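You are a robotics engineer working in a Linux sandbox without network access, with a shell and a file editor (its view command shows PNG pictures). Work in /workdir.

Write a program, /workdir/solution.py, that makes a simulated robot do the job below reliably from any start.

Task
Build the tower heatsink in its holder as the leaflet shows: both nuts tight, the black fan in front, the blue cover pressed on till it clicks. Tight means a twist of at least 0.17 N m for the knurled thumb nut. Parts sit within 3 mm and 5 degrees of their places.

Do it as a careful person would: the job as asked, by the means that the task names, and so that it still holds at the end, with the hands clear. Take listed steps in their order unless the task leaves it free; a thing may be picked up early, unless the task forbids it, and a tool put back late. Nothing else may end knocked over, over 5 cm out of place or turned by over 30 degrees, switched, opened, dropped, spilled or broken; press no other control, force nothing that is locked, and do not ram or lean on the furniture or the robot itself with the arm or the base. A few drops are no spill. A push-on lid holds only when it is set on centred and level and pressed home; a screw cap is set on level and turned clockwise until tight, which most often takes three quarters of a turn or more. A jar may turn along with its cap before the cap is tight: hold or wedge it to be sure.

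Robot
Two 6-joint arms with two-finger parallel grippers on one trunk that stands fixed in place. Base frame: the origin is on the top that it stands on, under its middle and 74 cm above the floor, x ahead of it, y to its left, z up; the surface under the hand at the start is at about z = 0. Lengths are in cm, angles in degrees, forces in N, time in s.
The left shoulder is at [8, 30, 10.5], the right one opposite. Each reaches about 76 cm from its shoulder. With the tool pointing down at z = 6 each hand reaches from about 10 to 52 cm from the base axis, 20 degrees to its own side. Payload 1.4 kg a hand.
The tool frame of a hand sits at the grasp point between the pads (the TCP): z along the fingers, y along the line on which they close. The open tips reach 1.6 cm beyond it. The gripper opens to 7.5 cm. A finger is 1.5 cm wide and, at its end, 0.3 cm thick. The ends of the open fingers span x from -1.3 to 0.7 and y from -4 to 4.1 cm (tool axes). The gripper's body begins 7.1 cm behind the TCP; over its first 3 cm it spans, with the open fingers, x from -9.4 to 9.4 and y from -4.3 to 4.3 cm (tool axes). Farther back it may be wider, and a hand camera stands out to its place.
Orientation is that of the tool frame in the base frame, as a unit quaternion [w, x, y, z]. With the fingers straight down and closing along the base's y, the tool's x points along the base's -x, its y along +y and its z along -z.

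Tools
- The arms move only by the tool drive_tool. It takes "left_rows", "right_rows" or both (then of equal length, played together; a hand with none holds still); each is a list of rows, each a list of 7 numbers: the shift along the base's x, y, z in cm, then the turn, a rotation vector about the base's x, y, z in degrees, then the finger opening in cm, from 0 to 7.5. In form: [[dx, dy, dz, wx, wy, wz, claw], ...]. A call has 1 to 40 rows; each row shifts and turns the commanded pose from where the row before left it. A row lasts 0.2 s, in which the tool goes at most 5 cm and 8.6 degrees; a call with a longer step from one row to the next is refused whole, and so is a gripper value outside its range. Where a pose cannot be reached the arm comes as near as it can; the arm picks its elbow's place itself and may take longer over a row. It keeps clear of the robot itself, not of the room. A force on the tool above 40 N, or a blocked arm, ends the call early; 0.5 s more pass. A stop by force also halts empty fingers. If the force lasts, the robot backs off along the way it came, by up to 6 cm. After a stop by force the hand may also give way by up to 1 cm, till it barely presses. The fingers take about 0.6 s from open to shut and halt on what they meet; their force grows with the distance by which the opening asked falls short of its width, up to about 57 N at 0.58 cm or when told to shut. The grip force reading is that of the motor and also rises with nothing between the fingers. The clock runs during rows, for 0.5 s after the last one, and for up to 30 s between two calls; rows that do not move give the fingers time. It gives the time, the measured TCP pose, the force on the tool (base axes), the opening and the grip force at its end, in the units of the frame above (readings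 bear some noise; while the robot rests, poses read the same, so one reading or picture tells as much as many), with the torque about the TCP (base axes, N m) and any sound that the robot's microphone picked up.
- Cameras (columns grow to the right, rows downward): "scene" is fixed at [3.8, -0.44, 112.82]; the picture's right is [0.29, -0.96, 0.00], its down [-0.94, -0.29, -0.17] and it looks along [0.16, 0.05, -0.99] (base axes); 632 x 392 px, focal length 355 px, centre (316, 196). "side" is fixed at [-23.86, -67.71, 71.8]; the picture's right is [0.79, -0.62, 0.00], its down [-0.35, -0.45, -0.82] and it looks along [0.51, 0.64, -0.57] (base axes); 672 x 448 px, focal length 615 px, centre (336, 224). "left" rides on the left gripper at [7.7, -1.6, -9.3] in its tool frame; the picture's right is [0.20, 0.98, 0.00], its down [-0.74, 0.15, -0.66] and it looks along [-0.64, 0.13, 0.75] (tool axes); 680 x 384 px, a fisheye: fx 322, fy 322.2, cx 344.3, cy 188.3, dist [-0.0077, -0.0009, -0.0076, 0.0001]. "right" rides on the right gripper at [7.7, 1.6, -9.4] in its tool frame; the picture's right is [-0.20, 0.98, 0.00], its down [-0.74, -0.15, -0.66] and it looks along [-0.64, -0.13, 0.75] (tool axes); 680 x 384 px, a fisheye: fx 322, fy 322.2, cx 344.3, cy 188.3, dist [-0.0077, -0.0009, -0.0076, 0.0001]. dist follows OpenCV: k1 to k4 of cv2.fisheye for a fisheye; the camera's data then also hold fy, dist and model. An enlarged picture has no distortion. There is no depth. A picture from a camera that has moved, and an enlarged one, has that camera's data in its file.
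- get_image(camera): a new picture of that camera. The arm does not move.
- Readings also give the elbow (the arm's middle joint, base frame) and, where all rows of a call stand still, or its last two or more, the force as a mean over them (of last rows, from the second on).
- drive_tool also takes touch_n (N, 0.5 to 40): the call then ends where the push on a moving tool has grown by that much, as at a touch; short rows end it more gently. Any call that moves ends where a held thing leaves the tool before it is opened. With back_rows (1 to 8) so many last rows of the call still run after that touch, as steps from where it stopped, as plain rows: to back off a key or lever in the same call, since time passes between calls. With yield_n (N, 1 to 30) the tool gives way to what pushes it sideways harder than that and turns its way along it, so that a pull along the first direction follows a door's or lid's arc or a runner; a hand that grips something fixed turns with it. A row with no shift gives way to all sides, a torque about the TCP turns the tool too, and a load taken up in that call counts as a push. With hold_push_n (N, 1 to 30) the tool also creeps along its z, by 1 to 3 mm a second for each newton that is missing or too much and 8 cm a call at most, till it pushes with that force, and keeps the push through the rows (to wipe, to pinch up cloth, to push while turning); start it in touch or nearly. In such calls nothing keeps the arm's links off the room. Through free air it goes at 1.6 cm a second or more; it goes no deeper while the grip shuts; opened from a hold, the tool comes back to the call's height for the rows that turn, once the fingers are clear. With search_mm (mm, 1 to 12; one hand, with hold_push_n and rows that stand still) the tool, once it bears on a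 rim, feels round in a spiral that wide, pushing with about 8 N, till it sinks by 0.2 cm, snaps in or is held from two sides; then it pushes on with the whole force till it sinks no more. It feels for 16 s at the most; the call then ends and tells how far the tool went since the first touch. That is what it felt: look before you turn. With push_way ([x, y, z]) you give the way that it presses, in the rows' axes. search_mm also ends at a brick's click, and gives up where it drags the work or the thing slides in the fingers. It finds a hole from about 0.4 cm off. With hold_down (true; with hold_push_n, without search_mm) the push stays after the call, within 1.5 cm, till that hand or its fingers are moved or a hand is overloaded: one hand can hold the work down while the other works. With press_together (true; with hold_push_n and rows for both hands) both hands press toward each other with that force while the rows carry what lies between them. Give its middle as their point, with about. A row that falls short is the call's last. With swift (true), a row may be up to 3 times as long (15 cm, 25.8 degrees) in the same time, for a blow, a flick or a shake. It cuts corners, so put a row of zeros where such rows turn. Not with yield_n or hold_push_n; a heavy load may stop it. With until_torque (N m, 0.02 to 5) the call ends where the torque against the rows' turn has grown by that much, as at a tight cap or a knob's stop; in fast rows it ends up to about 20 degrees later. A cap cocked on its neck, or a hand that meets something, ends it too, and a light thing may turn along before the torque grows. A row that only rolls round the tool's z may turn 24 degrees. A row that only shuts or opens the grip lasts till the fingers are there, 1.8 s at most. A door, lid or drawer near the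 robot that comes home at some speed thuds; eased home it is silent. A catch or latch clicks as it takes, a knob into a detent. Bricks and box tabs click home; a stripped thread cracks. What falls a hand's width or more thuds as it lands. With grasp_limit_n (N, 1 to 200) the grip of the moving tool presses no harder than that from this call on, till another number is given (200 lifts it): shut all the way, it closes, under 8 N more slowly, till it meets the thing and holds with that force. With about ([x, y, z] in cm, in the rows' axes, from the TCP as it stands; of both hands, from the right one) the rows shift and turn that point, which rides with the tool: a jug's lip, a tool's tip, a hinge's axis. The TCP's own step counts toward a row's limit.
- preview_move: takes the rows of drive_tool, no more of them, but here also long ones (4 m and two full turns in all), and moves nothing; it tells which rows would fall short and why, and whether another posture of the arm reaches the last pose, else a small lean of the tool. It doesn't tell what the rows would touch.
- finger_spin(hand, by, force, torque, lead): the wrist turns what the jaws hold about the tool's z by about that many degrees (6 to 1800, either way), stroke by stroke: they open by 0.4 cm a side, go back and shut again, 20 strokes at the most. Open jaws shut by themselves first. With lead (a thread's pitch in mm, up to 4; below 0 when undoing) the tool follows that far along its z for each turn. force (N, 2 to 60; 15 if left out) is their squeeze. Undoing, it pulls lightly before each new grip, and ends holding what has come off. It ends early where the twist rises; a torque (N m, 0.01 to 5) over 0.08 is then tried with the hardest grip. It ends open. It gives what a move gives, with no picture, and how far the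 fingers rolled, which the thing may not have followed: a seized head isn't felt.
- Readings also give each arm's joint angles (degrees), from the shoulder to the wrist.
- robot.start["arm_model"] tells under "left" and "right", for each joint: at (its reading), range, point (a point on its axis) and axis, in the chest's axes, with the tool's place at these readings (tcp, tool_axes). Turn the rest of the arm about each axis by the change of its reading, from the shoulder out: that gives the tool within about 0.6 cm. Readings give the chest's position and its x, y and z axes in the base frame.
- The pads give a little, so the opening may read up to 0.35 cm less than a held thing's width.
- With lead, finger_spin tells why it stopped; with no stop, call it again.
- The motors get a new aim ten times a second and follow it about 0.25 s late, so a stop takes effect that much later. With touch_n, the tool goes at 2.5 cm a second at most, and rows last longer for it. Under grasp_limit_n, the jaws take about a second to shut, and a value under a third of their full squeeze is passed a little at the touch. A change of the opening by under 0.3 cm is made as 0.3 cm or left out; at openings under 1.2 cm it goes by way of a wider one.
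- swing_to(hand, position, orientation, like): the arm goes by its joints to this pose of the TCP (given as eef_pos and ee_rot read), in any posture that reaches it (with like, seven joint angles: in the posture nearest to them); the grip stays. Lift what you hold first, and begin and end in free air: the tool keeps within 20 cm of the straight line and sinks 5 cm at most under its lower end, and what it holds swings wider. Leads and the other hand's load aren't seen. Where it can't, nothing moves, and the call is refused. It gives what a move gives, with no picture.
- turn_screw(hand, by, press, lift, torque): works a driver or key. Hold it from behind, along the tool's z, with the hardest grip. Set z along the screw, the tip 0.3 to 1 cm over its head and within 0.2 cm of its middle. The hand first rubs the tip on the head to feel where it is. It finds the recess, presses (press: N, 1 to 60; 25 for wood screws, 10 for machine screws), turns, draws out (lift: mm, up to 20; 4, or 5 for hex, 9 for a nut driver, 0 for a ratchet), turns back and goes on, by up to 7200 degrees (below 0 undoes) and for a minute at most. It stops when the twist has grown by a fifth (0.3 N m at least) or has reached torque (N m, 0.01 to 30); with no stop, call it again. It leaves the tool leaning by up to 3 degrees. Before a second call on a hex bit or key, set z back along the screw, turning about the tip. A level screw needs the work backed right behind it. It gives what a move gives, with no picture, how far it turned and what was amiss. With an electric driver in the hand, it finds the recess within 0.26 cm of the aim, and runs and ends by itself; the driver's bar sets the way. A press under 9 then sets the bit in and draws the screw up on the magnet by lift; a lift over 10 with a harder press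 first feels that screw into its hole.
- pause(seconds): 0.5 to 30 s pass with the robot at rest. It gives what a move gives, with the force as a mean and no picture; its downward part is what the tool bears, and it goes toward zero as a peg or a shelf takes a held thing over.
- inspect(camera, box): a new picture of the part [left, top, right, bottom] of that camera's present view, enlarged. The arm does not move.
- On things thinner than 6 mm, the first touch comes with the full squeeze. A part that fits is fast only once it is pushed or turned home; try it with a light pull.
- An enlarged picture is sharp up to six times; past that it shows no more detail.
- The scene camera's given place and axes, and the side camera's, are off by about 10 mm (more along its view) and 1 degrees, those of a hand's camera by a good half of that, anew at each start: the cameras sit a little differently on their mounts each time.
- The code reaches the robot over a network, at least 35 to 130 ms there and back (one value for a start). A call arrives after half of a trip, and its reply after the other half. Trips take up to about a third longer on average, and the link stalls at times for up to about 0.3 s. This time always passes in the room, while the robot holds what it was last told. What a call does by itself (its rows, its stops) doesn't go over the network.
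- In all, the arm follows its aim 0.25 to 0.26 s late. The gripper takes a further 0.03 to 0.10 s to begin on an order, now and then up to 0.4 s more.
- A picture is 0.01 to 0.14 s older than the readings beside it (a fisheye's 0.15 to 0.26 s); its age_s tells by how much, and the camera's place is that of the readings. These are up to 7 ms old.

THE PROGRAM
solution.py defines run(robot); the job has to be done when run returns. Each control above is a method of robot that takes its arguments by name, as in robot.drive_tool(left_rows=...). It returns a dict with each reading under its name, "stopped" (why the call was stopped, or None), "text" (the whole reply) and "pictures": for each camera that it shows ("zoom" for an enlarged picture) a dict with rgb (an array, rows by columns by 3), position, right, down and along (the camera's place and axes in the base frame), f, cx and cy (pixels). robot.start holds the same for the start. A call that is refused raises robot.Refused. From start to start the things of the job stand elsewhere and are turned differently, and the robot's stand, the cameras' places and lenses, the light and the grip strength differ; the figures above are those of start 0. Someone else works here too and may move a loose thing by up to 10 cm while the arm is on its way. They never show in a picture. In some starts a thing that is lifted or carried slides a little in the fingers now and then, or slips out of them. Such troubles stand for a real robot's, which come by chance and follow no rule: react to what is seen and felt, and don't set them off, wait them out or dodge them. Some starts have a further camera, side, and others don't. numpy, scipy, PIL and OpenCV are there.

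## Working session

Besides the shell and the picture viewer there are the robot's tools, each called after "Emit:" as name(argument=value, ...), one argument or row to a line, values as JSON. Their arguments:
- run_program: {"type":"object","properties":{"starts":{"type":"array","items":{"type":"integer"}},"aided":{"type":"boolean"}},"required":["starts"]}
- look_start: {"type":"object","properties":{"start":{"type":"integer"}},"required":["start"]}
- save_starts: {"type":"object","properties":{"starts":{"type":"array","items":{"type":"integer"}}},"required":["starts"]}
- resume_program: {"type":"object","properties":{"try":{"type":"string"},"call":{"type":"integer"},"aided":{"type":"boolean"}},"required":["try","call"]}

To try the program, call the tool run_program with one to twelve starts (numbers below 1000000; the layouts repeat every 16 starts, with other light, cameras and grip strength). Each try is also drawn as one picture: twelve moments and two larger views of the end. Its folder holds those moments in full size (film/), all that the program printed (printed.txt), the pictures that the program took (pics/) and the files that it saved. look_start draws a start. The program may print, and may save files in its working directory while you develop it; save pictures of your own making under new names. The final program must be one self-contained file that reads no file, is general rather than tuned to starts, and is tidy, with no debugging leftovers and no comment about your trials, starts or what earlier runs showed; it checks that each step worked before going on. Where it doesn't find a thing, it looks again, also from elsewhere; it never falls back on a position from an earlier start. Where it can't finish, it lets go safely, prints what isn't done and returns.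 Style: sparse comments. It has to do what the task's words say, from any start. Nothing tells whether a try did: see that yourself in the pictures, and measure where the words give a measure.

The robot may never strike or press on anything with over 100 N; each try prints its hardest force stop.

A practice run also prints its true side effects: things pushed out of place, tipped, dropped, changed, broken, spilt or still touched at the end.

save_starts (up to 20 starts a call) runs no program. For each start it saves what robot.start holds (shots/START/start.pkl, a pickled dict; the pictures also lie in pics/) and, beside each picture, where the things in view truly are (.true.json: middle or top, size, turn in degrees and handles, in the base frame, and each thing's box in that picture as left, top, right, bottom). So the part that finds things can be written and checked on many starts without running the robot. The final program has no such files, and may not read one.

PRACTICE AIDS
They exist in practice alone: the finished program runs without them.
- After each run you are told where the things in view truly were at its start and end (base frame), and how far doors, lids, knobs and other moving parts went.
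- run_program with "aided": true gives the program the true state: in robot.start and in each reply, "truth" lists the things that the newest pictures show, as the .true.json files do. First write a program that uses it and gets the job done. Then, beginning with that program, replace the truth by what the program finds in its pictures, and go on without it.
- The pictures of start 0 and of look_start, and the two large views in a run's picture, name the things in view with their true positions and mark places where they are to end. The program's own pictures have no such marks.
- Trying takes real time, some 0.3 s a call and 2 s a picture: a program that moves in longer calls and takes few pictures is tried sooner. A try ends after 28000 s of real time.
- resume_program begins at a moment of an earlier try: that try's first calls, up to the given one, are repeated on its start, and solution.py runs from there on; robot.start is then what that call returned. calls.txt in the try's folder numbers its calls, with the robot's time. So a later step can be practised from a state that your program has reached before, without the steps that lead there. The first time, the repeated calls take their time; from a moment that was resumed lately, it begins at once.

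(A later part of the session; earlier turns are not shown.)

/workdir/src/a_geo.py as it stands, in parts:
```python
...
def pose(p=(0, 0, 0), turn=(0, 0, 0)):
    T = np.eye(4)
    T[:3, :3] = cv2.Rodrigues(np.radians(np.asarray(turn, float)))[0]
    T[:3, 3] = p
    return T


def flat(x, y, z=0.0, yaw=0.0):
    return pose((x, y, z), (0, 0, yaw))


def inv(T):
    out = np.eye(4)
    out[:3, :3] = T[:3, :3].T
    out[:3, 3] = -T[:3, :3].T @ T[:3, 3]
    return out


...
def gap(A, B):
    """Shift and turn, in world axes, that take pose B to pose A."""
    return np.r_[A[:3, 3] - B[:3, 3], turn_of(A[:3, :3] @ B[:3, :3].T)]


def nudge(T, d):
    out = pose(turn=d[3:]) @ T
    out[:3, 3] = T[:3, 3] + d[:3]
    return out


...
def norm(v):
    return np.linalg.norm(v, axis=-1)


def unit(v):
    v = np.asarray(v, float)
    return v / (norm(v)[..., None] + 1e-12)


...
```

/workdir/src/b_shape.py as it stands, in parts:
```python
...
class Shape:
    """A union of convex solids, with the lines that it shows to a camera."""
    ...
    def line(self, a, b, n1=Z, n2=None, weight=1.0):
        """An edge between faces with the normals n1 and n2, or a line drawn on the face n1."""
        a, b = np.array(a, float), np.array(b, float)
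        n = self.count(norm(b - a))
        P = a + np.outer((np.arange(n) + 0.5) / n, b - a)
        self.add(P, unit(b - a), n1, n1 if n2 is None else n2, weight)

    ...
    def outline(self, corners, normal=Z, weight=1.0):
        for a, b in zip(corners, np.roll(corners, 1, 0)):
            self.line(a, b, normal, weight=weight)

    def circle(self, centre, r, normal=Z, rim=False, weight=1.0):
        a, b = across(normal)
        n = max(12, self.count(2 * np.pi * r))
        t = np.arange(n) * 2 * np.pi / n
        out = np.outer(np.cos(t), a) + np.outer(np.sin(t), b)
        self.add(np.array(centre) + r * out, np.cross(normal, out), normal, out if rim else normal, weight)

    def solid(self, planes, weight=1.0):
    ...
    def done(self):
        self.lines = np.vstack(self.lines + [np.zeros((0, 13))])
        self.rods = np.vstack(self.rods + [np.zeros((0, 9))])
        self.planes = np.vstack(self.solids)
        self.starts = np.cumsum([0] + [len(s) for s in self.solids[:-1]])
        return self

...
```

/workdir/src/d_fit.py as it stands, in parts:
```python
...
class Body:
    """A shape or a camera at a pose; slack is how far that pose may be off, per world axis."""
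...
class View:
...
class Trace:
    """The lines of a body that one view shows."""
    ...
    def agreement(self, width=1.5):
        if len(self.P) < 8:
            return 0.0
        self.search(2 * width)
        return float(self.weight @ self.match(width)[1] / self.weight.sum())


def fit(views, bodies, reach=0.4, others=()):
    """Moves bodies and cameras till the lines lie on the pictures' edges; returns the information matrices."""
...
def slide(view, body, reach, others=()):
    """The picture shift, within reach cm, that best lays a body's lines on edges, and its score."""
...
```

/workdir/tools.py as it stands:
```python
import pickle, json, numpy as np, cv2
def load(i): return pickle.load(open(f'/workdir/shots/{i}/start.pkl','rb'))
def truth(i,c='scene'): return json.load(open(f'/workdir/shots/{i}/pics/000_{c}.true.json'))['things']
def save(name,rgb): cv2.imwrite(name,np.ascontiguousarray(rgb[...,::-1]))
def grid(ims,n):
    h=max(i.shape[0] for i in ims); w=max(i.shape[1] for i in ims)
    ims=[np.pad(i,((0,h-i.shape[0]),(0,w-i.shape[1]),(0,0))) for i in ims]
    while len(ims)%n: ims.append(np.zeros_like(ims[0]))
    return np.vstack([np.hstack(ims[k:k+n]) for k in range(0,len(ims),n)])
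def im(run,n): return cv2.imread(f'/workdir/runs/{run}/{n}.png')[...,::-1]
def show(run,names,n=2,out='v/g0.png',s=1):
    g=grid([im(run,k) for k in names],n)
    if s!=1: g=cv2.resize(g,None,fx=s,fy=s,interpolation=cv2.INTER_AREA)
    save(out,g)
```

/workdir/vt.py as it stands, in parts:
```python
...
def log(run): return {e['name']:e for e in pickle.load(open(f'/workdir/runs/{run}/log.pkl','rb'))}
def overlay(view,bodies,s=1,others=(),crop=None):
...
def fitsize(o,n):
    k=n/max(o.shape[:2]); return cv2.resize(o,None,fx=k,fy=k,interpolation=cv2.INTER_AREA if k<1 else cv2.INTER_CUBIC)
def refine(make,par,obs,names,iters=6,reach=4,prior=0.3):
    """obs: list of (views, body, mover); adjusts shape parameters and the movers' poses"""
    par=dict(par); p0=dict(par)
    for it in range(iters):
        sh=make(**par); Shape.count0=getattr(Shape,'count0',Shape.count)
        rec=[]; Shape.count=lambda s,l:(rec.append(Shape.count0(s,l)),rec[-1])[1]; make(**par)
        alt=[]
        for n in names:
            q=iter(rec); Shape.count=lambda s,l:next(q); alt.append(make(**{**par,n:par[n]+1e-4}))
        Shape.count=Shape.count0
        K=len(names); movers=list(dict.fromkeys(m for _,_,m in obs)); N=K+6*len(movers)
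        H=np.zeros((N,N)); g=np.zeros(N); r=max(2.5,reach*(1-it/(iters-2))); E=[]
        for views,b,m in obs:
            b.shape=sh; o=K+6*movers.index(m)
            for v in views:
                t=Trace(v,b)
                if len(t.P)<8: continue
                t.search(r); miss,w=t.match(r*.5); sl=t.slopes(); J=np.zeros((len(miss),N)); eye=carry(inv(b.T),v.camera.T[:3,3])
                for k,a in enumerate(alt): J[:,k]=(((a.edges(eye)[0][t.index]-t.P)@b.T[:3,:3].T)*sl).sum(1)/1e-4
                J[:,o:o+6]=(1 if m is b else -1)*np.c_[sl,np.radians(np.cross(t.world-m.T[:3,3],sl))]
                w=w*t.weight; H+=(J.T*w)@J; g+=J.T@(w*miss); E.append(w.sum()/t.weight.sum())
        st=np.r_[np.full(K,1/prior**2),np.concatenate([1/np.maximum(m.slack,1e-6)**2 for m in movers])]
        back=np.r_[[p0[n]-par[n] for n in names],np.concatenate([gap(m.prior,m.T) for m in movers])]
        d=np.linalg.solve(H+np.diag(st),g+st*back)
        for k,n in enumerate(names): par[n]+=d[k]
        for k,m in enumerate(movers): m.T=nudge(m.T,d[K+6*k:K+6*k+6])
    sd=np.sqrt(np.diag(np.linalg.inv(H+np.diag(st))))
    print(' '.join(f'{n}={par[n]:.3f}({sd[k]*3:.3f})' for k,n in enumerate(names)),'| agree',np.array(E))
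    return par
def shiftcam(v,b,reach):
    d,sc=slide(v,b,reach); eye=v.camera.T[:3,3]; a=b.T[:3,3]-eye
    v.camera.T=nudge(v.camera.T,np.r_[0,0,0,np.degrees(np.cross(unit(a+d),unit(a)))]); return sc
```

View /workdir/v/g0.png

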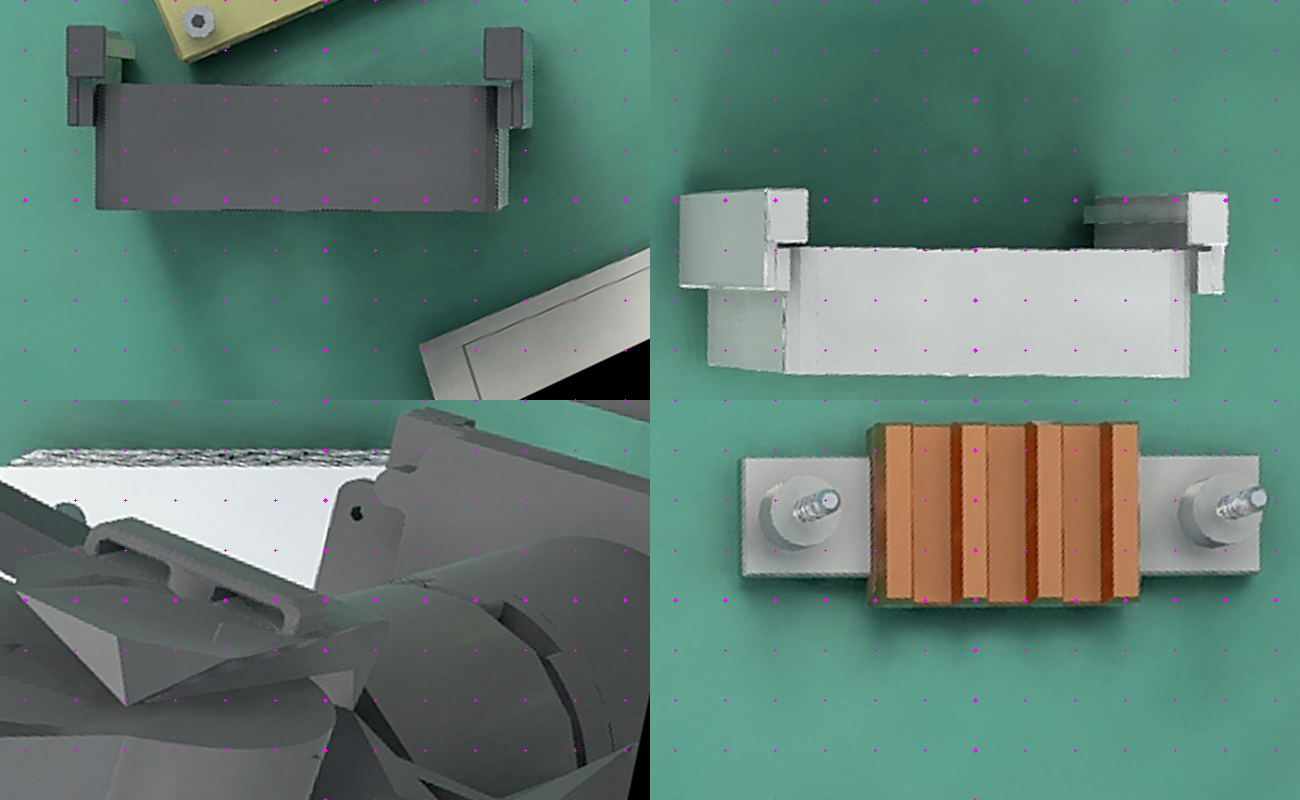

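```bash
cd /workdir; cat > m_all.py <<'E'
from vt import *
import inspect,sys
def holder(hx=7.5,hy=7.0,h=.7,c=.12,l0=-7.2,l1=-6.1,ly=3.0,sx=6.8,sy=6.3,sr=.35,sh=.12,cx=2.575,cy0=2.2,cy1=4.0,cyw=3.35,ct=4.7,pitch=1.5,slot=.42,ex0=5.23,ex1=5.8,ey=1.1,eh=.55,lx=2.0,ly0=1.84,lh=.5,b=.22,b2=.2):
    s=Shape()
    s.box((-hx,hx),(-hy,hy),(0,h),(c,c))
    s.outline([(l0,-ly,h),(l1,-ly,h),(l1,ly,h),(l0,ly,h)],weight=1.5)
    for i in (-1,1):
        for j in (-1,1):
            s.circle((i*sx,j*sy,h+sh),sr)
            s.box((j*(pitch+slot),j*cx),(i*cy0,i*cyw),(h,ct),(b,b),weight=.5)
            s.box((j*slot,j*(pitch-slot)),(i*cy0,i*cyw),(h,ct),(b,b),weight=.5)
        s.box((-cx,cx),(i*cyw,i*cy1),(h,ct),(b,b),weight=.5)
        s.box((i*ex0,i*ex1),(-ey,ey),(h,h+eh),(b2,b2),weight=.5)
        s.box((-lx,lx),(i*ly0,i*(ly0+.6)),(h,h+lh),(b2,b2),weight=.5)
    return s.done()
def base(hx=5.2,hy=1.2,h=.3,bx=2.6,by=1.8,bh=.5,rh=1.0,slot=.45,pitch=1.5,c=.08,sx=4.2,br=.7,bt=1.2,sr=.24,st=3.1,tr=.17):
    s=Shape(.15)
    s.box((-bx,bx),(-by,by),(0,bh))
    for i in (-1,1):
        s.box((i*bx,i*hx),(-hy,hy),(0,h))
        s.box((i*slot,i*(pitch-slot)),(-by,by),(bh,rh),(c,c))
        s.box((i*(pitch+slot),i*bx),(-by,by),(bh,rh),(c,c))
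        s.rod((i*sx,0,h),(i*sx,0,bt),br,ends=(True,True))
        s.rod((i*sx,0,bt),(i*sx,0,st-.1),sr)
        s.circle((i*sx,0,st),tr)
    return s.done()
def bar(hx=5.3,hy=1.4,h=.8,c=.4,sx=4.2,r=.29,fx=2.3,fy=1.37,ft=1.8):
    s=Shape(.15)
    s.box((-hx,hx),(-hy,hy),(0,h),corner=c)
    s.box((-fx,fx),(-fy,fy),(h,ft),weight=.4)
    for i in (-1,1): s.circle((i*sx,0,h),r,weight=2)
    return s.done()
def nut(r=1.075,h=1.3,z0=.3,cr=.8,hr=.28):
    s=Shape(.08)
    s.rod((0,0,z0),(0,0,h),r,ends=(True,True)); s.rod((0,0,0),(0,0,z0),cr,ends=(True,False))
    s.circle((0,0,h),hr,weight=2)
    return s.done()
def pack(hx=2.6,hy=4.2,h=2.0,z0=0.0,px=1.5,py=2.9,r=.44,g0=1.65,g1=2.15,gy=3.8):
    s=Shape(.15)
    s.box((-hx,hx),(-gy,gy),(z0,h),weight=0)
    ring=[]
    for i in (-1,1):
        for x in ((-hx,-g1),(-g0,g0),(g1,hx)): s.box(x,(i*gy,i*hy),(z0,h),weight=0)
        end=[(-hx,hy),(-g1,hy),(-g1,gy),(-g0,gy),(-g0,hy),(g0,hy),(g0,gy),(g1,gy),(g1,hy),(hx,hy)]
        ring+=[(i*x,i*y) for x,y in end]
        for x in (-px,0,px): s.circle((x,i*py,h),r,weight=1.5)
    ring=np.array(ring)
    for a,b in zip(ring,np.roll(ring,-1,0)):
        n=unit([a[1]-b[1],b[0]-a[0],0]); s.line((*a,h),(*b,h),Z,n)
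        if norm(a-b)>1: s.line((*a,z0),(*b,z0),-Z,n,.4)
    for i in (-1,1):
        for j in (-1,1): s.line((i*hx,j*hy,z0),(i*hx,j*hy,h),i*X,j*Y,.5)
    return s.done()
def cover(hx=2.4,hy=3.6,h=1.4,c=.1,z0=1.1,sx=2.35,sy=3.55):
    s=Shape(.15)
    s.box((-hx,hx),(-hy,hy),(z0,h),(c,c)); s.box((-sx,sx),(-sy,sy),(0,z0))
    return s.done()
def fan(x0=-1.85,x1=.65,hy=4.0,h=8.0,c=.25,p0=-.2,p1=1.85,py0=4.25,py1=4.5,t0=.8,ty=3.75,th=8.3,r0=1.25,r1=1.6,ry=3.85,rr=3.8,ph=8.0):
    s=Shape(.2)
    s.solid([(-1,0,0,-x0),(1,0,0,x1),(0,-1,0,hy),(0,1,0,hy),(0,0,-1,0),(0,0,1,h)]+[(0,i,j,hy+(h if j>0 else 0)-c) for i in (-1,1) for j in (-1,1)])
    for i in (-1,1):
        s.box((p0,p1),(i*py0,i*py1),(0,ph)); s.box((p0,x1),(i*hy,i*py0),(0,ph),weight=0)
        s.box((t0,p1),(i*ty,i*py1),(ph,th)); s.box((r0,r1),(i*ry,i*py0),(0,ph),weight=.5)
    s.circle((x0,0,h/2),rr,-X,weight=.3); s.circle((x1,0,h/2),rr,X,weight=.3)
    return s.done()
def pipe(y=2.9,r=.39,bend=1.0,h=12.5,cone=1.0,tip=.1):
    s=Shape(.2)
    for i in (-1,1):
        s.rod((0,i*y,r+bend),(0,i*y,h-cone),r); s.rod((0,i*y,h-cone),(0,i*y,h),r,tip,ends=(False,True))
        arc=[(0,i*(y-bend+bend*np.sin(t)),r+bend-bend*np.cos(t)) for t in np.linspace(0,np.pi/2,4)]
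        for a,b in zip(arc,arc[1:]): s.rod(a,b,r)
    s.rod((0,bend-y,r),(0,y-bend,r),r)
    return s.done()
def rack(hx=6.5,hy=5.2,h=.7,c=.12,sx=5.8,sy=4.5,sh=.12,cx=5.0,cy0=2.2,cy1=4.0,cyw=3.35,ct=4.0,pitch=3.9,slot=.45,tooth=1.1,b=.22):
    s=Shape()
    s.box((-hx,hx),(-hy,hy),(0,h),(c,c))
    for i in (-1,1):
        for j in (-1,1):
            s.circle((i*sx,j*sy,h+sh),.35)
            for k in (-1,0,1): s.box((k*pitch+j*slot,k*pitch+j*tooth),(i*cy0,i*cyw),(h,ct),(b,b),weight=.3)
        s.box((-cx,cx),(i*cyw,i*cy1),(h,ct),(b,b),weight=.5)
    return s.done()
def dflt(f): return {k:v.default for k,v in inspect.signature(f).parameters.items()}
L5=log('006_start5'); L2=log('004_start2')
def handobs(L,ns,shape,T,r=.6):
    obs=[]
    for n in ns:
        v=View(L[n]['pic']); vs=[v,View(L[n+'_full']['pic'],v.camera)]; v.camera.slack=np.array([2,2,2,6,6,6.]); b=Body(shape,T); best=None
        for yaw in (-6,-3,0,3,6):
            v.camera.T=flat(*T[:2,3],0,yaw)@flat(*-T[:2,3])@v.told
            shiftcam(vs[1],b,2.5); v.camera.prior=v.camera.T.copy(); fit(vs,[b],r); fit(vs,[b],.2); a=Trace(v,b).agreement(2)
            if best is None or a>best[0]: best=a,v.camera.T
        v.camera.T=best[1]; print(n,round(best[0],2),gap(v.camera.T,v.told)); obs.append((vs[:1],b,v.camera))
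    return obs
def see(obs,out='v/g0.png',n=4,s=400): save(out,grid([fitsize(overlay(o[0][0],[o[1]],s=2,crop=20),s) for o in obs],n))
if __name__=='__main__':
    k=sys.argv[1]; f=globals()[k]; sh=f(); fixed=sys.argv[2].split(',')
    src={'base':[(L2,['base0','base1','base2','base3'],flat(25.8,27.1,0,106)),(L5,['base0','base1','base2'],flat(28.4,21.2,0,105))],
     'bar':[(L5,[f'bar{i}' for i in range(5)],flat(16.1,10.1,0,46))],
     'nut':[(L2,['nut0','nut1'],flat(15.4,9.2)),(L5,['nut0'],flat(29.3,5.9))],
     'pack':[(L2,['pack0','pack1','pack2'],flat(41,-26.6,0,4))],
     'cover':[(L2,['cover0','cover1'],flat(38.4,8.2,0,-2))],
     'fan':[(L2,[f'white{i}' for i in range(5)],flat(33.2,-35.7,0,16)),(L2,[f'black{i}' for i in range(3)],flat(30,-25.1,0,116))],
     'rack':[(L5,[f'pipe{i}' for i in range(3)],flat(44.5,18.5))],
     'pipe':[(L5,[f'pipe{i}' for i in range(3)],pose((40.6,18.5,.7)))],
     'holder':[(L5,[f'holder{i}' for i in range(7)],flat(35.2,-10.3)),(L2,[f'holder{i}' for i in range(5)],flat(30,-5.5))]}[k]
    obs=sum([handobs(L,ns,sh,T) for L,ns,T in src],[])
    par=dflt(f); par=refine(f,par,obs,[n for n in par if n not in fixed],iters=10,reach=7,prior=.1)
    see(obs)
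E
python3 m_all.py holder hy | tail -1;python3 m_all.py base hx | tail -1; cp v/g0.png v/a.png; python3 m_all.py bar hx | tail -1; cp v/g0.png v/b.png;  python3 m_all.py pack hy | tail -1; cp v/g0.png v/c.png; python3 -c "
from tools import *
save('v/g0.png',grid([cv2.imread(f'v/{c}.png')[...,::-1] for c in 'abc'],1)[:2000])"
```

```text
hx=7.498(0.008) h=0.715(0.057) c=0.111(0.023) l0=-7.198(0.011) l1=-6.093(0.009) ly=3.006(0.010) sx=6.795(0.018) sy=6.295(0.017) sr=0.332(0.010) sh=0.198(0.025) cx=2.573(0.007) cy0=2.194(0.005) cy1=4.000(0.009) cyw=3.337(0.009) ct=4.731(0.067) pitch=1.497(0.006) slot=0.420(0.005) ex0=5.227(0.015) ex1=5.788(0.015) ey=1.100(0.017) eh=0.630(0.121) lx=2.002(0.039) ly0=1.836(0.015) lh=0.422(0.132) b=0.226(0.033) b2=0.280(0.127) | agree [0.64 0.2  0.29 0.59 0.61 0.69 0.18 0.64 0.35 0.67 0.68 0.3 ]
hy=1.189(0.005) h=0.387(0.012) bx=2.609(0.007) by=1.798(0.005) bh=0.497(0.010) rh=1.113(0.028) slot=0.429(0.004) pitch=1.511(0.004) c=0.194(0.034) sx=4.218(0.008) br=0.692(0.005) bt=1.372(0.014) sr=0.246(0.005) st=3.082(0.018) tr=0.151(0.010) | agree [0.57 0.64 0.46 0.41 0.58 0.56 0.52]
hy=1.404(0.006) h=0.797(0.008) c=0.403(0.013) sx=4.197(0.008) r=0.291(0.005) fx=2.200(0.010) fy=1.321(0.008) ft=1.797(0.011) | agree [0.88 0.73 0.76 0.76 0.63]
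hx=2.605(0.010) h=2.000(0.215) z0=0.001(0.215) px=1.496(0.010) py=2.894(0.009) r=0.412(0.005) g0=1.654(0.024) g1=2.136(0.025) gy=3.847(0.020) | agree [0.9  0.88 0.87]
```

View /workdir/v/g0.png

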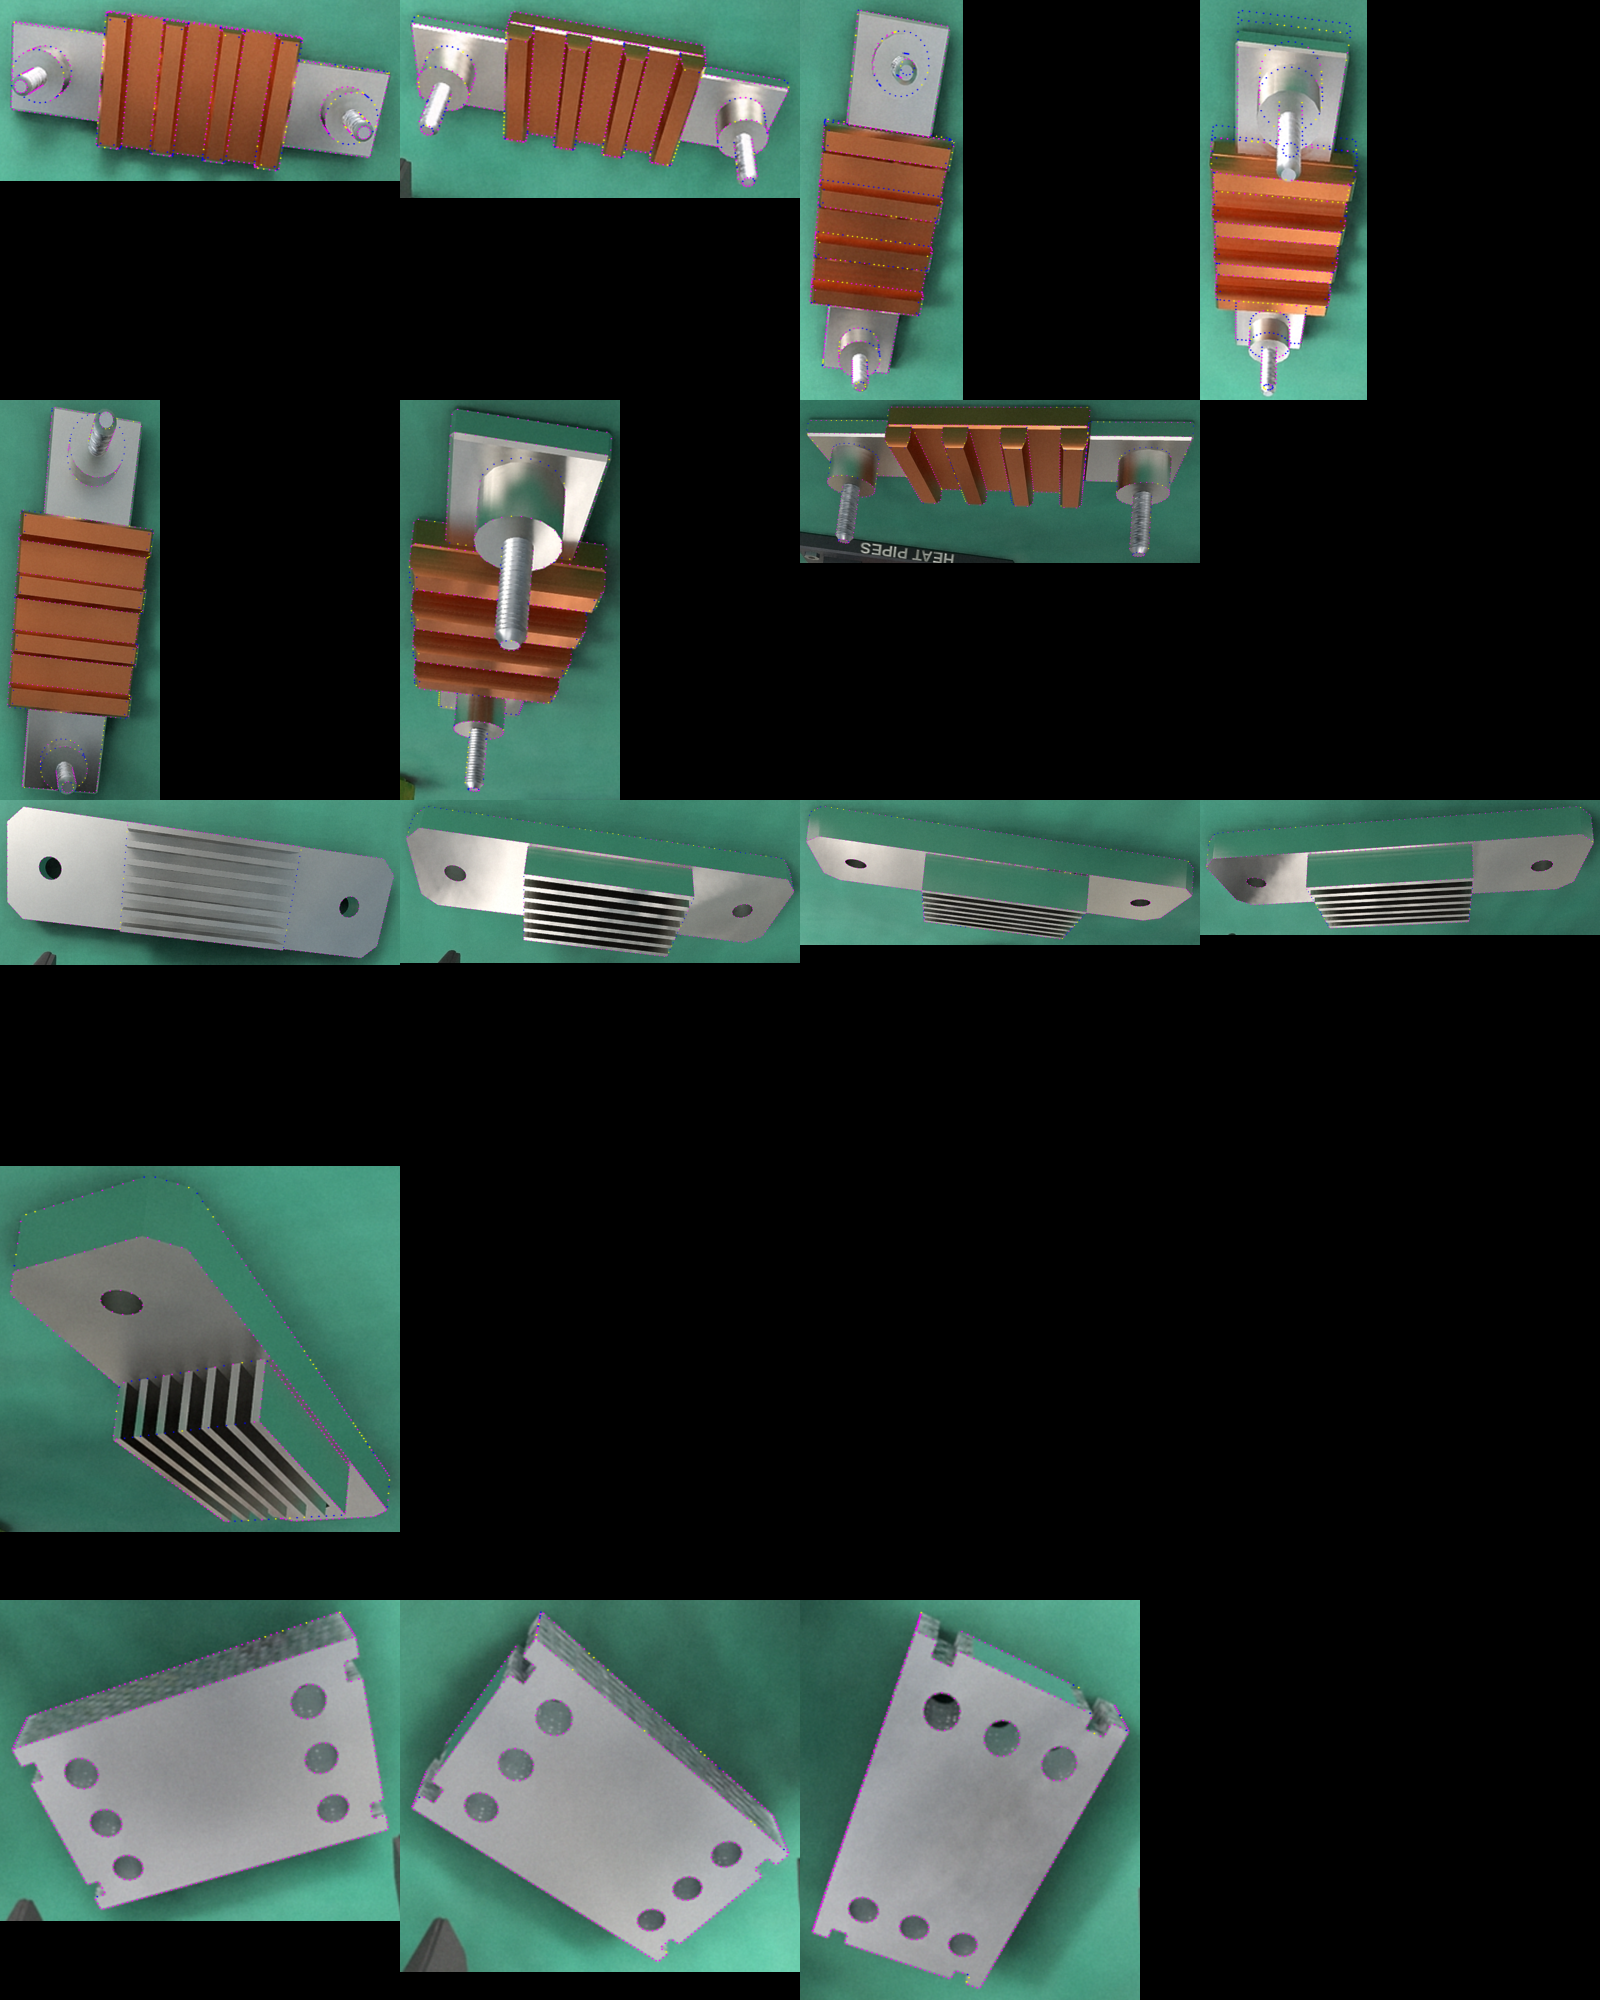

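```bash
cd /workdir; python3 m_all.py nut h | tail -1; cp v/g0.png v/a.png; python3 m_all.py cover hy | tail -1; cp v/g0.png v/b.png;  python3 m_all.py fan hy | tail -1; cp v/g0.png v/c.png; python3 m_all.py rack cy1 | tail -1; cp v/g0.png v/d.png;python3 m_all.py pipe y | tail -1; cp v/g0.png v/e.png; python3 -c "
from tools import *
I={c:cv2.imread(f'v/{c}.png')[...,::-1] for c in 'abcde'}
save('v/g0.png',np.vstack([I['c'],grid([I['d'][:,:800],I['e'][:,:800]],2)]))"
```

```text
r=1.149(0.016) z0=0.255(0.015) cr=0.848(0.036) hr=0.300(0.006) | agree [0.47 0.62 0.56]
hx=2.427(0.045) h=1.339(0.187) c=0.082(0.238) z0=1.118(0.033) sx=2.427(0.043) sy=3.609(0.018) | agree [0.79 0.69]
x0=-1.837(0.114) x1=0.666(0.114) h=7.935(0.064) c=0.366(0.038) p0=-0.175(0.114) p1=1.805(0.114) py0=4.272(0.015) py1=4.508(0.012) t0=0.777(0.114) ty=3.736(0.018) th=8.258(0.061) r0=1.246(0.114) r1=1.614(0.114) ry=3.935(0.023) rr=3.691(0.027) ph=8.036(0.063) | agree [0.62 0.71 0.69 0.61 0.59 0.56 0.61 0.48]
hx=6.611(0.081) hy=5.173(0.033) h=0.778(0.096) c=0.132(0.110) sx=5.905(0.087) sy=4.499(0.037) sh=0.141(0.084) cx=5.028(0.153) cy0=2.247(0.022) cyw=3.333(0.047) ct=4.000(0.180) pitch=4.002(0.079) slot=0.492(0.077) tooth=0.983(0.092) b=0.248(0.192) | agree [0.41 0.33 0.4 ]
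r=0.396(0.007) bend=0.966(0.195) h=12.351(0.145) cone=0.998(0.111) tip=0.090(0.034) | agree [0.52 0.54 0.32]
```

View /workdir/v/g0.png

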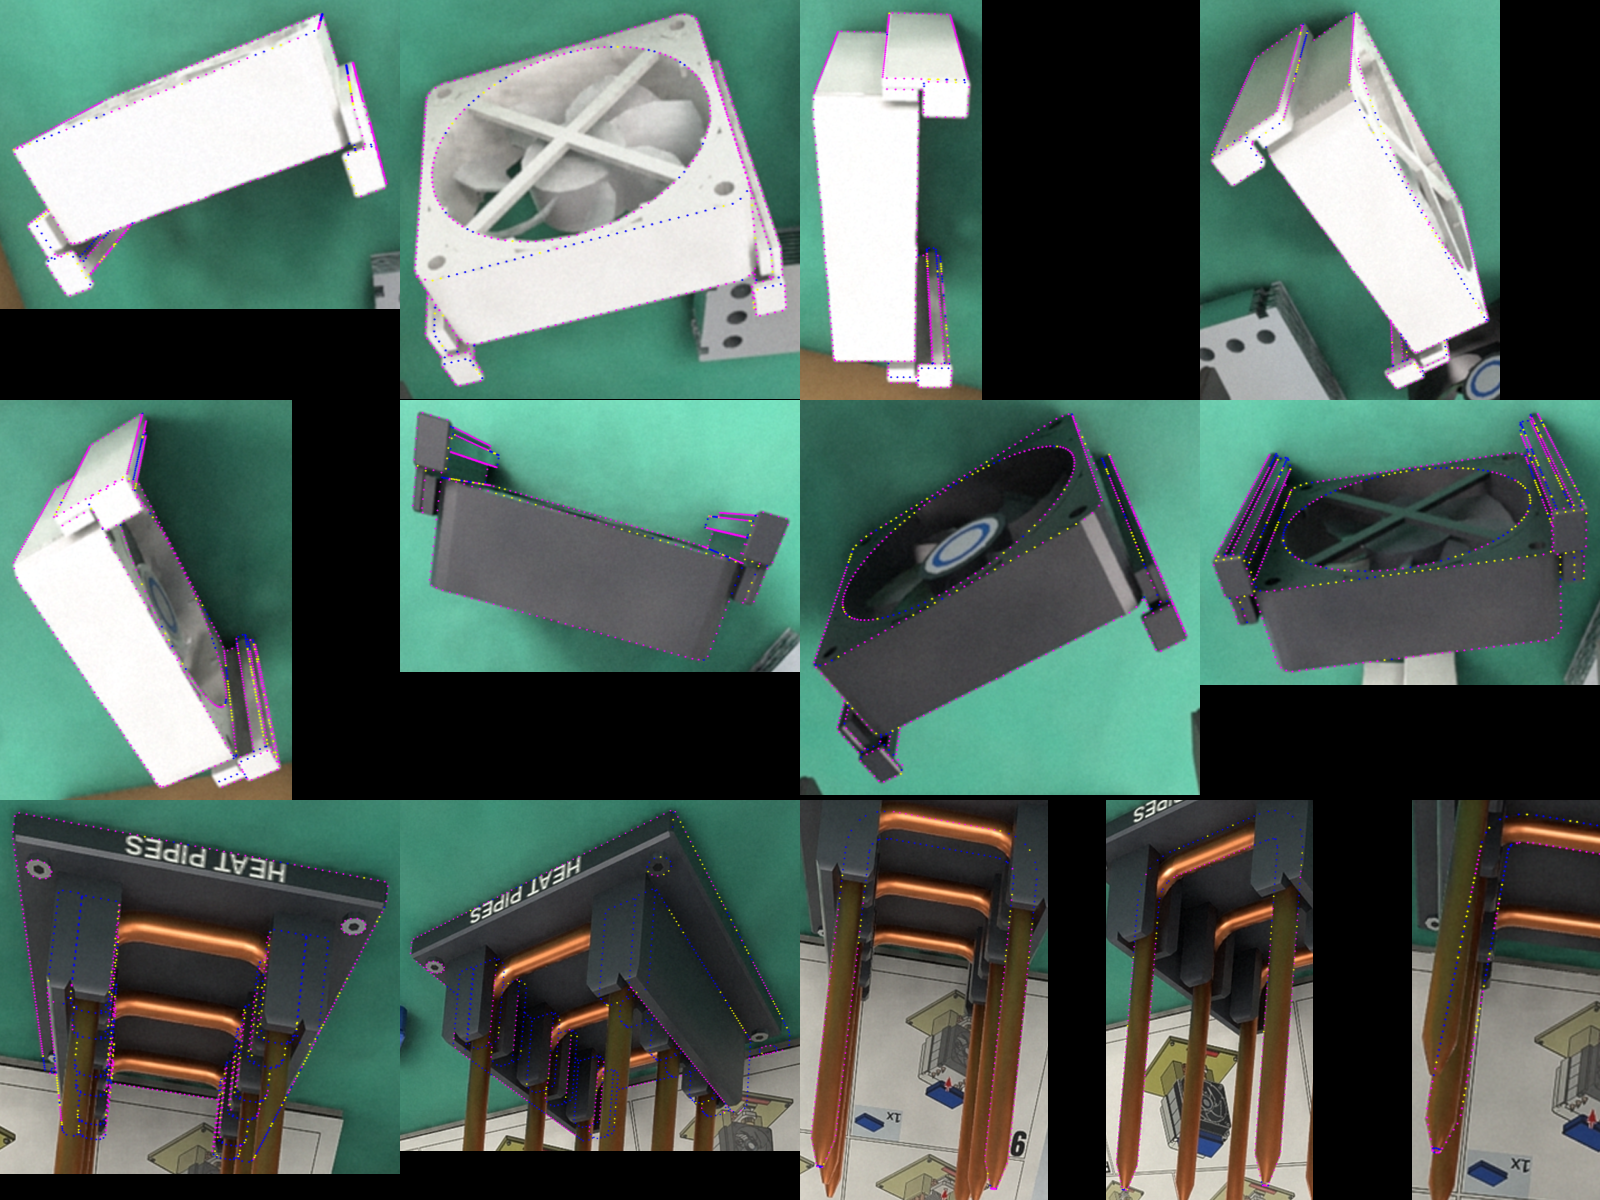

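```bash
cd /workdir
python3 - <<'E'
import re
s=open('/workdir/vt.py').read()
s=s.replace('''        sh=make(**par); Shape.count0=getattr(Shape,'count0',Shape.count)
        rec=[]; Shape.count=lambda s,l:(rec.append(Shape.count0(s,l)),rec[-1])[1]; make(**par)
        alt=[]
        for n in names:
            q=iter(rec); Shape.count=lambda s,l:next(q); alt.append(make(**{**par,n:par[n]+1e-4}))
        Shape.count=Shape.count0
''','''        Shape.count0=getattr(Shape,'count0',Shape.count); made={}
        for kw in {getattr(b,'kw',()) for _,b,_ in obs}:
            rec=[]; Shape.count=lambda s,l:(rec.append(Shape.count0(s,l)),rec[-1])[1]; sh=make(*kw,**par)
            alt=[]
            for n in names:
                q=iter(rec); Shape.count=lambda s,l:next(q); alt.append(make(*kw,**{**par,n:par[n]+1e-4}))
            Shape.count=Shape.count0; made[kw]=sh,alt
''').replace("b.shape=sh; o=K","b.shape,alt=made[getattr(b,'kw',())]; o=K")
open('/workdir/vt.py','w').write(s)
E
cat > m_fing.py <<'E'
from vt import *
ZS=[1.6,1.0,0,-1.5,-3,-4.5,-5.8]
P0=dict(zip([f'c{k}' for k in range(7)],[-.6,-1.05,-1.8,-2.95,-4.3,-6.1,-8.8]))
P0.update(zip([f't{k}' for k in range(7)],[.3,.4,.6,.95,1.5,2.2,2.9]))
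P0.update(zip([f'i{k}' for k in range(7)],[0,0,0,0,0,0,0]))
P0.update(f0=.55,f1=.65,f2=.7,zt=1.6)
def fingers(op,**p):
    s=Shape(.15); zs=[p['zt']]+ZS[1:]
    for i in (-1,1):
        xf=[p['f0'],p['f1']]+[p['f1']+(p['f2']-p['f1'])*(1-z)/6.8 for z in zs[2:]]
        Q=[[np.array([x,i*(op/2+y),z]) for x,y in ((xf[k],p[f'i{k}']),(xf[k],p[f't{k}']),(p[f'c{k}'],p[f't{k}']),(p[f'c{k}'],p[f'i{k}']))] for k,z in enumerate(zs)]
        for a,b in zip(Q,Q[1:]):
            mid=np.mean(a+b,0); planes=[(0,0,1,a[0][2]),(0,0,-1,-b[0][2])]
            for j in range(4):
                n=unit(np.cross(a[(j+1)%4]-a[j],b[j]-a[j])); n*=np.sign(n@(a[j]-mid)); planes.append((*n,n@a[j]))
            s.solid(planes,0)
            for j in range(4):
                s.line(a[j],b[j],np.array(planes[2+j][:3]),np.array(planes[2+(j-1)%4][:3]))
                if a is Q[0]: s.line(a[j],a[(j+1)%4],Z,np.array(planes[2+j][:3]))
    s.done(); return s
def toolpose(r,h):
    q=r[h+'_ee_rot']; T=np.eye(4); T[:3,:3]=Rotation.from_quat([*q[1:],q[0]]).as_matrix(); T[:3,3]=r[h+'_eef_pos']; return T
oe=Shape.edges
def sil(self,eye):
    P,T,W=oe(self,eye); return P,T,W*(W>.9)
Shape.edges=sil
if __name__=='__main__':
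    L=log('005_start2'); obs=[]
    for n in ['0_7','45_7','90_7','135_7','0_2','45_2','90_2','135_2']:
        op=7.5 if n[-1]=='7' else 2.4; e=L['l'+n]; v=View(e['pic']); b=Body(fingers(op,**P0),toolpose(e['read'],'right')); b.kw=(op,)
        v.camera.slack=np.array([2,2,2,3,3,3.]); sc=shiftcam(v,b,3); v.camera.prior=v.camera.T.copy(); fit([v],[b],.5); obs.append(([v],b,v.camera)); print(n,sc,e['read']['right_opening'])
    for h,run,ns in (('right',L,['rf0_7','rf90_7','rf0_2','rf90_2','rf135_2']),('left',log('006_start5'),['bar0_full','base0_full','base0','bar0']),('right',log('004_start2'),['pack2','holder0'])):
        cam=None
        for n in ns:
            e=run[n]; v=View(e['pic']); op=2.4 if n.endswith('_2') else 7.5
            if cam is None: cam=Body(None,inv(toolpose(e['read'],h))@v.told,(.5,.5,.5,.5,.5,.5)); first=True
            v.camera=cam; b=Body(fingers(op,**P0),np.eye(4)); b.kw=(op,)
            if first: fit([v],[b],.5); first=False
            obs.append(([v],b,cam))
    par=refine(fingers,P0,obs,[k for k in P0 if k not in('zt','i0','i1')],iters=14,reach=8,prior=.15)
    for o in obs[8:]: print(gap(o[2].T,o[2].prior))
    save('v/g0.png',grid([fitsize(overlay(obs[k][0][0],[obs[k][1]],s=2,crop=20),520) for k in (0,1,2,8,10,15)],3))
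E
python3 m_fing.py
```

```text
0_7 0.4318042481404576 7.51
45_7 0.2877246718958423 7.48
90_7 0.43092204761935116 7.48
135_7 0.43749461948100316 7.51
0_2 0.43960943645005934 2.38
45_2 0.3556101611046394 2.41
90_2 0.4944219300273939 2.44
135_2 0.40139483636620155 2.41
c0=-0.370(0.161) c1=-0.925(0.152) c2=-1.827(0.147) c3=-3.154(0.144) c4=-4.458(0.147) c5=-6.092(0.160) c6=-9.237(0.248) t0=0.283(0.025) t1=0.400(0.020) t2=0.552(0.018) t3=0.878(0.022) t4=1.512(0.028) t5=2.118(0.033) t6=2.636(0.050) i2=0.018(0.012) i3=0.107(0.013) i4=0.197(0.015) i5=0.301(0.019) i6=0.368(0.032) f0=0.723(0.158) f1=0.721(0.155) f2=0.814(0.145) | agree [0.75 0.78 0.33 0.76 0.74 0.25 0.85 0.18 0.63 0.61 0.7  0.7  0.67 0.75 0.69 0.72 0.75 0.74 0.82]
[ 0.57  0.3   0.28 -0.12 -0.45  0.13]
[ 0.57  0.3   0.28 -0.12 -0.45  0.13]
[ 0.57  0.3   0.28 -0.12 -0.45  0.13]
[ 0.57  0.3   0.28 -0.12 -0.45  0.13]
[ 0.57  0.3   0.28 -0.12 -0.45  0.13]
[ 0.11  0.21  0.5   0.49 -0.55 -0.68]
[ 0.11  0.21  0.5   0.49 -0.55 -0.68]
[ 0.11  0.21  0.5   0.49 -0.55 -0.68]
[ 0.11  0.21  0.5   0.49 -0.55 -0.68]
[ 0.63  0.33  0.29 -0.1  -0.78  0.17]
[ 0.63  0.33  0.29 -0.1  -0.78  0.17]
```

View /workdir/v/g0.png

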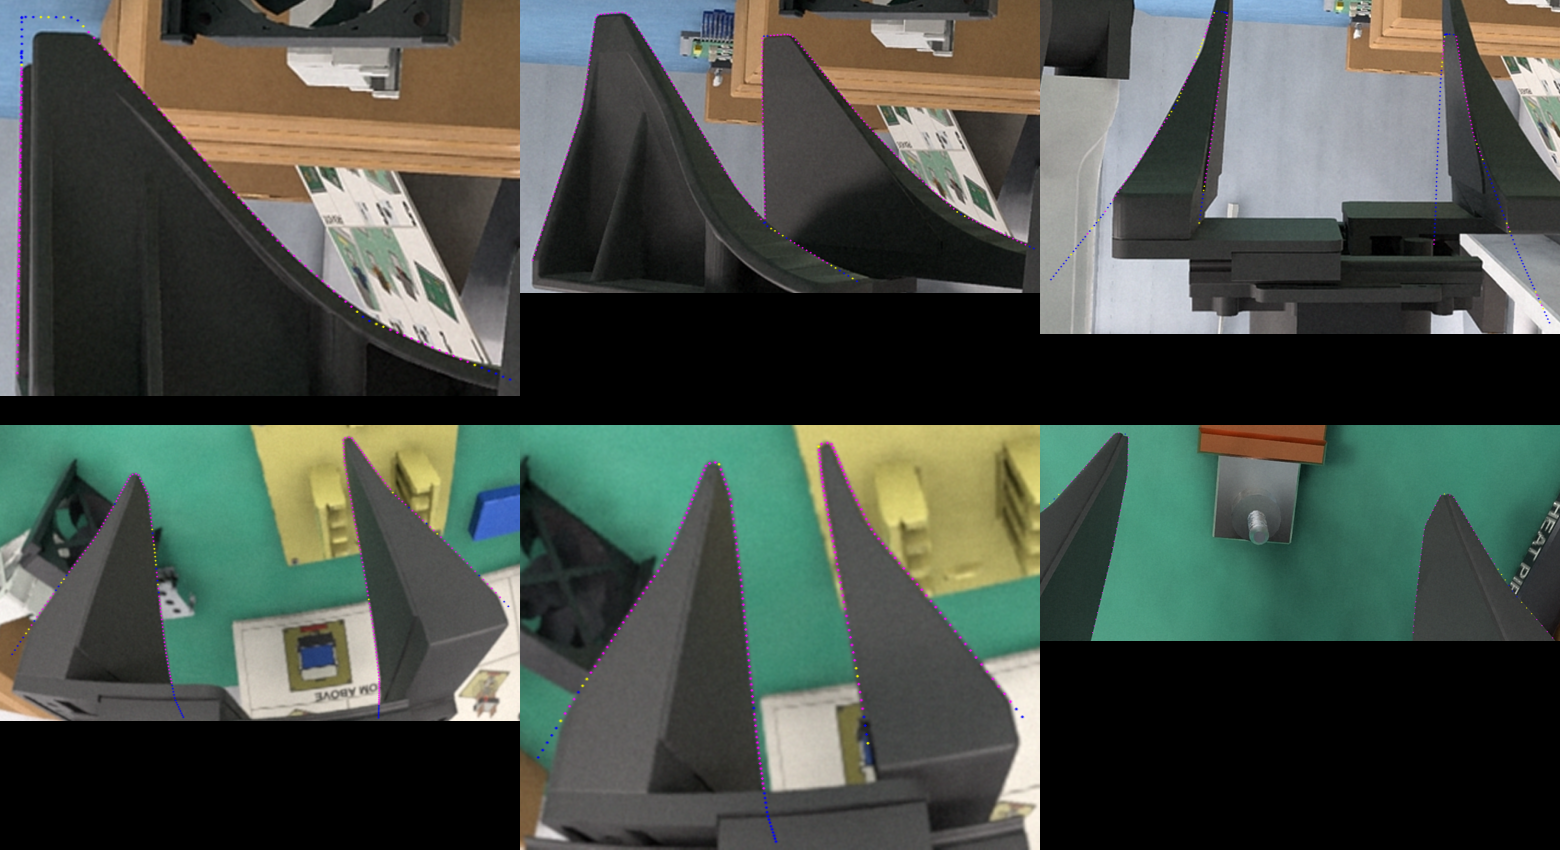

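```bash
cd /workdir; cat > m_fing2.py <<'E'
from m_fing import *
import m_fing
m_fing.ZS[-1]=-5.2
P0.update(c0=-.45,c1=-.95,c2=-1.83,c3=-3.15,c4=-4.46,c5=-6.1,c6=-7.3,t0=.28,t1=.4,t2=.55,t3=.88,t4=1.51,t5=2.12,t6=2.4,i2=.02,i3=.1,i4=.2,i5=.3,i6=.34,f0=.65,f1=.7,f2=.75)
L=log('005_start2'); obs=[]
for n in ['0_7','45_7','90_7','135_7','0_2','45_2','90_2','135_2']:
    op=7.5 if n[-1]=='7' else 2.4; e=L['l'+n]; v=View(e['pic']); b=Body(fingers(op,**P0),toolpose(e['read'],'right')); b.kw=(op,)
    v.camera.slack=np.array([2,2,2,3,3,3.]); best=(0,0)
    for k in range(12):
        rs=np.random.RandomState(k); v.camera.T=nudge(v.told,rs.randn(6)*[0,1,0,0,0,0]); v.camera.T=pose(b.T[:3,3],rs.randn(3)*2)@pose(-b.T[:3,3])@v.camera.T
        sc=shiftcam(v,b,3); v.camera.prior=v.camera.T.copy(); fit([v],[b],.5); a=Trace(v,b).agreement()
        if a>best[0]: best=a,v.camera.T
    v.camera.T=best[1]; v.camera.prior=v.camera.T.copy(); obs.append(([v],b,v.camera))
cams=[]
for i in range(16):
    s=load(i)
    for h in ('left','right'):
        v=View(s['pictures'][h]); cam=v.camera=Body(None,inv(toolpose(s,h))@v.told,(.3,.3,.3,.35,.35,.35)); b=Body(fingers(7.5,**P0),np.eye(4)); b.kw=(7.5,)
        d,sc=slide(v,b,1.); cam.T=nudge(cam.T,np.r_[-d,0,0,0]); fit([v],[b],.4); obs.append(([v],b,cam)); cams.append(cam)
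        if i==2 and h=='right':
            for n in ['rf0_2','rf90_2','rf135_2']:
                v=View(L[n]['pic'],cam); b=Body(fingers(2.4,**P0),np.eye(4)); b.kw=(2.4,); obs.append(([v],b,cam))
par=refine(fingers,P0,obs,[k for k in P0 if k not in('i0','i1')],iters=12,reach=5,prior=.15)
G=np.array([gap(c.T,c.prior) for c in cams]); print(G[::2].mean(0),G[1::2].mean(0),G.std(0)); print(G[:12])
print(cams[0].prior,cams[1].prior)
E
python3 m_fing2.py
```

```text
c0=-0.502(0.126) c1=-0.807(0.119) c2=-1.719(0.117) c3=-3.052(0.114) c4=-4.341(0.115) c5=-5.882(0.124) c6=-7.266(0.171) t0=0.288(0.031) t1=0.356(0.022) t2=0.516(0.017) t3=0.776(0.022) t4=1.388(0.030) t5=1.998(0.034) t6=2.272(0.039) i2=0.010(0.013) i3=0.089(0.012) i4=0.170(0.013) i5=0.297(0.017) i6=0.369(0.029) f0=0.570(0.112) f1=0.566(0.112) f2=0.645(0.114) zt=1.300(0.056) | agree [0.73 0.84 0.87 0.85 0.82 0.75 0.89 0.77 0.68 0.75 0.83 0.7  0.69 0.69 0.7  0.69 0.69 0.78 0.35 0.73 0.44 0.74 0.73 0.39 0.68 0.39 0.71 0.71 0.7  0.73 0.38 0.76 0.72 0.38 0.68 0.8  0.67 0.43 0.46
 0.63 0.69 0.72 0.7 ]
[-0.04  0.17 -0.1   0.08  0.08 -0.02] [-0.05  0.05 -0.11 -0.11 -0.13  0.02] [0.3  0.31 0.4  0.3  0.36 0.31]
[[-0.23  0.2  -0.62  0.14 -0.14  0.33]
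 [-0.16  0.21 -0.47  0.15 -0.42 -0.35]
 [ 0.4   0.12  0.19 -0.27  0.01  0.55]
 [ 0.13 -0.29  0.3   0.31  0.51 -0.11]
 [-0.29  0.52  0.07  0.21  0.28 -0.09]
 [ 0.41  0.28 -0.06 -0.28 -0.34  0.06]
 [ 0.1   0.02 -0.29  0.23 -0.22 -0.03]
 [-0.1   0.36 -0.17 -0.16 -0.31  0.09]
 [-0.    0.26 -0.59  0.11  0.01 -0.  ]
 [-0.24  0.16 -0.06 -0.01 -0.11  0.1 ]
 [-0.23  0.26  0.19  0.6  -0.58 -0.39]
 [ 0.47  0.24 -0.53 -0.38  0.35 -0.02]]
[[ 0.2  -0.74 -0.64  7.76]
 [ 0.98  0.15  0.13 -1.68]
 [-0.   -0.66  0.75 -9.25]
 [ 0.    0.    0.    1.  ]] [[-0.2  -0.74 -0.64  7.76]
 [ 0.98 -0.15 -0.13  1.61]
 [ 0.   -0.66  0.76 -9.34]
 [ 0.    0.    0.    1.  ]]
```

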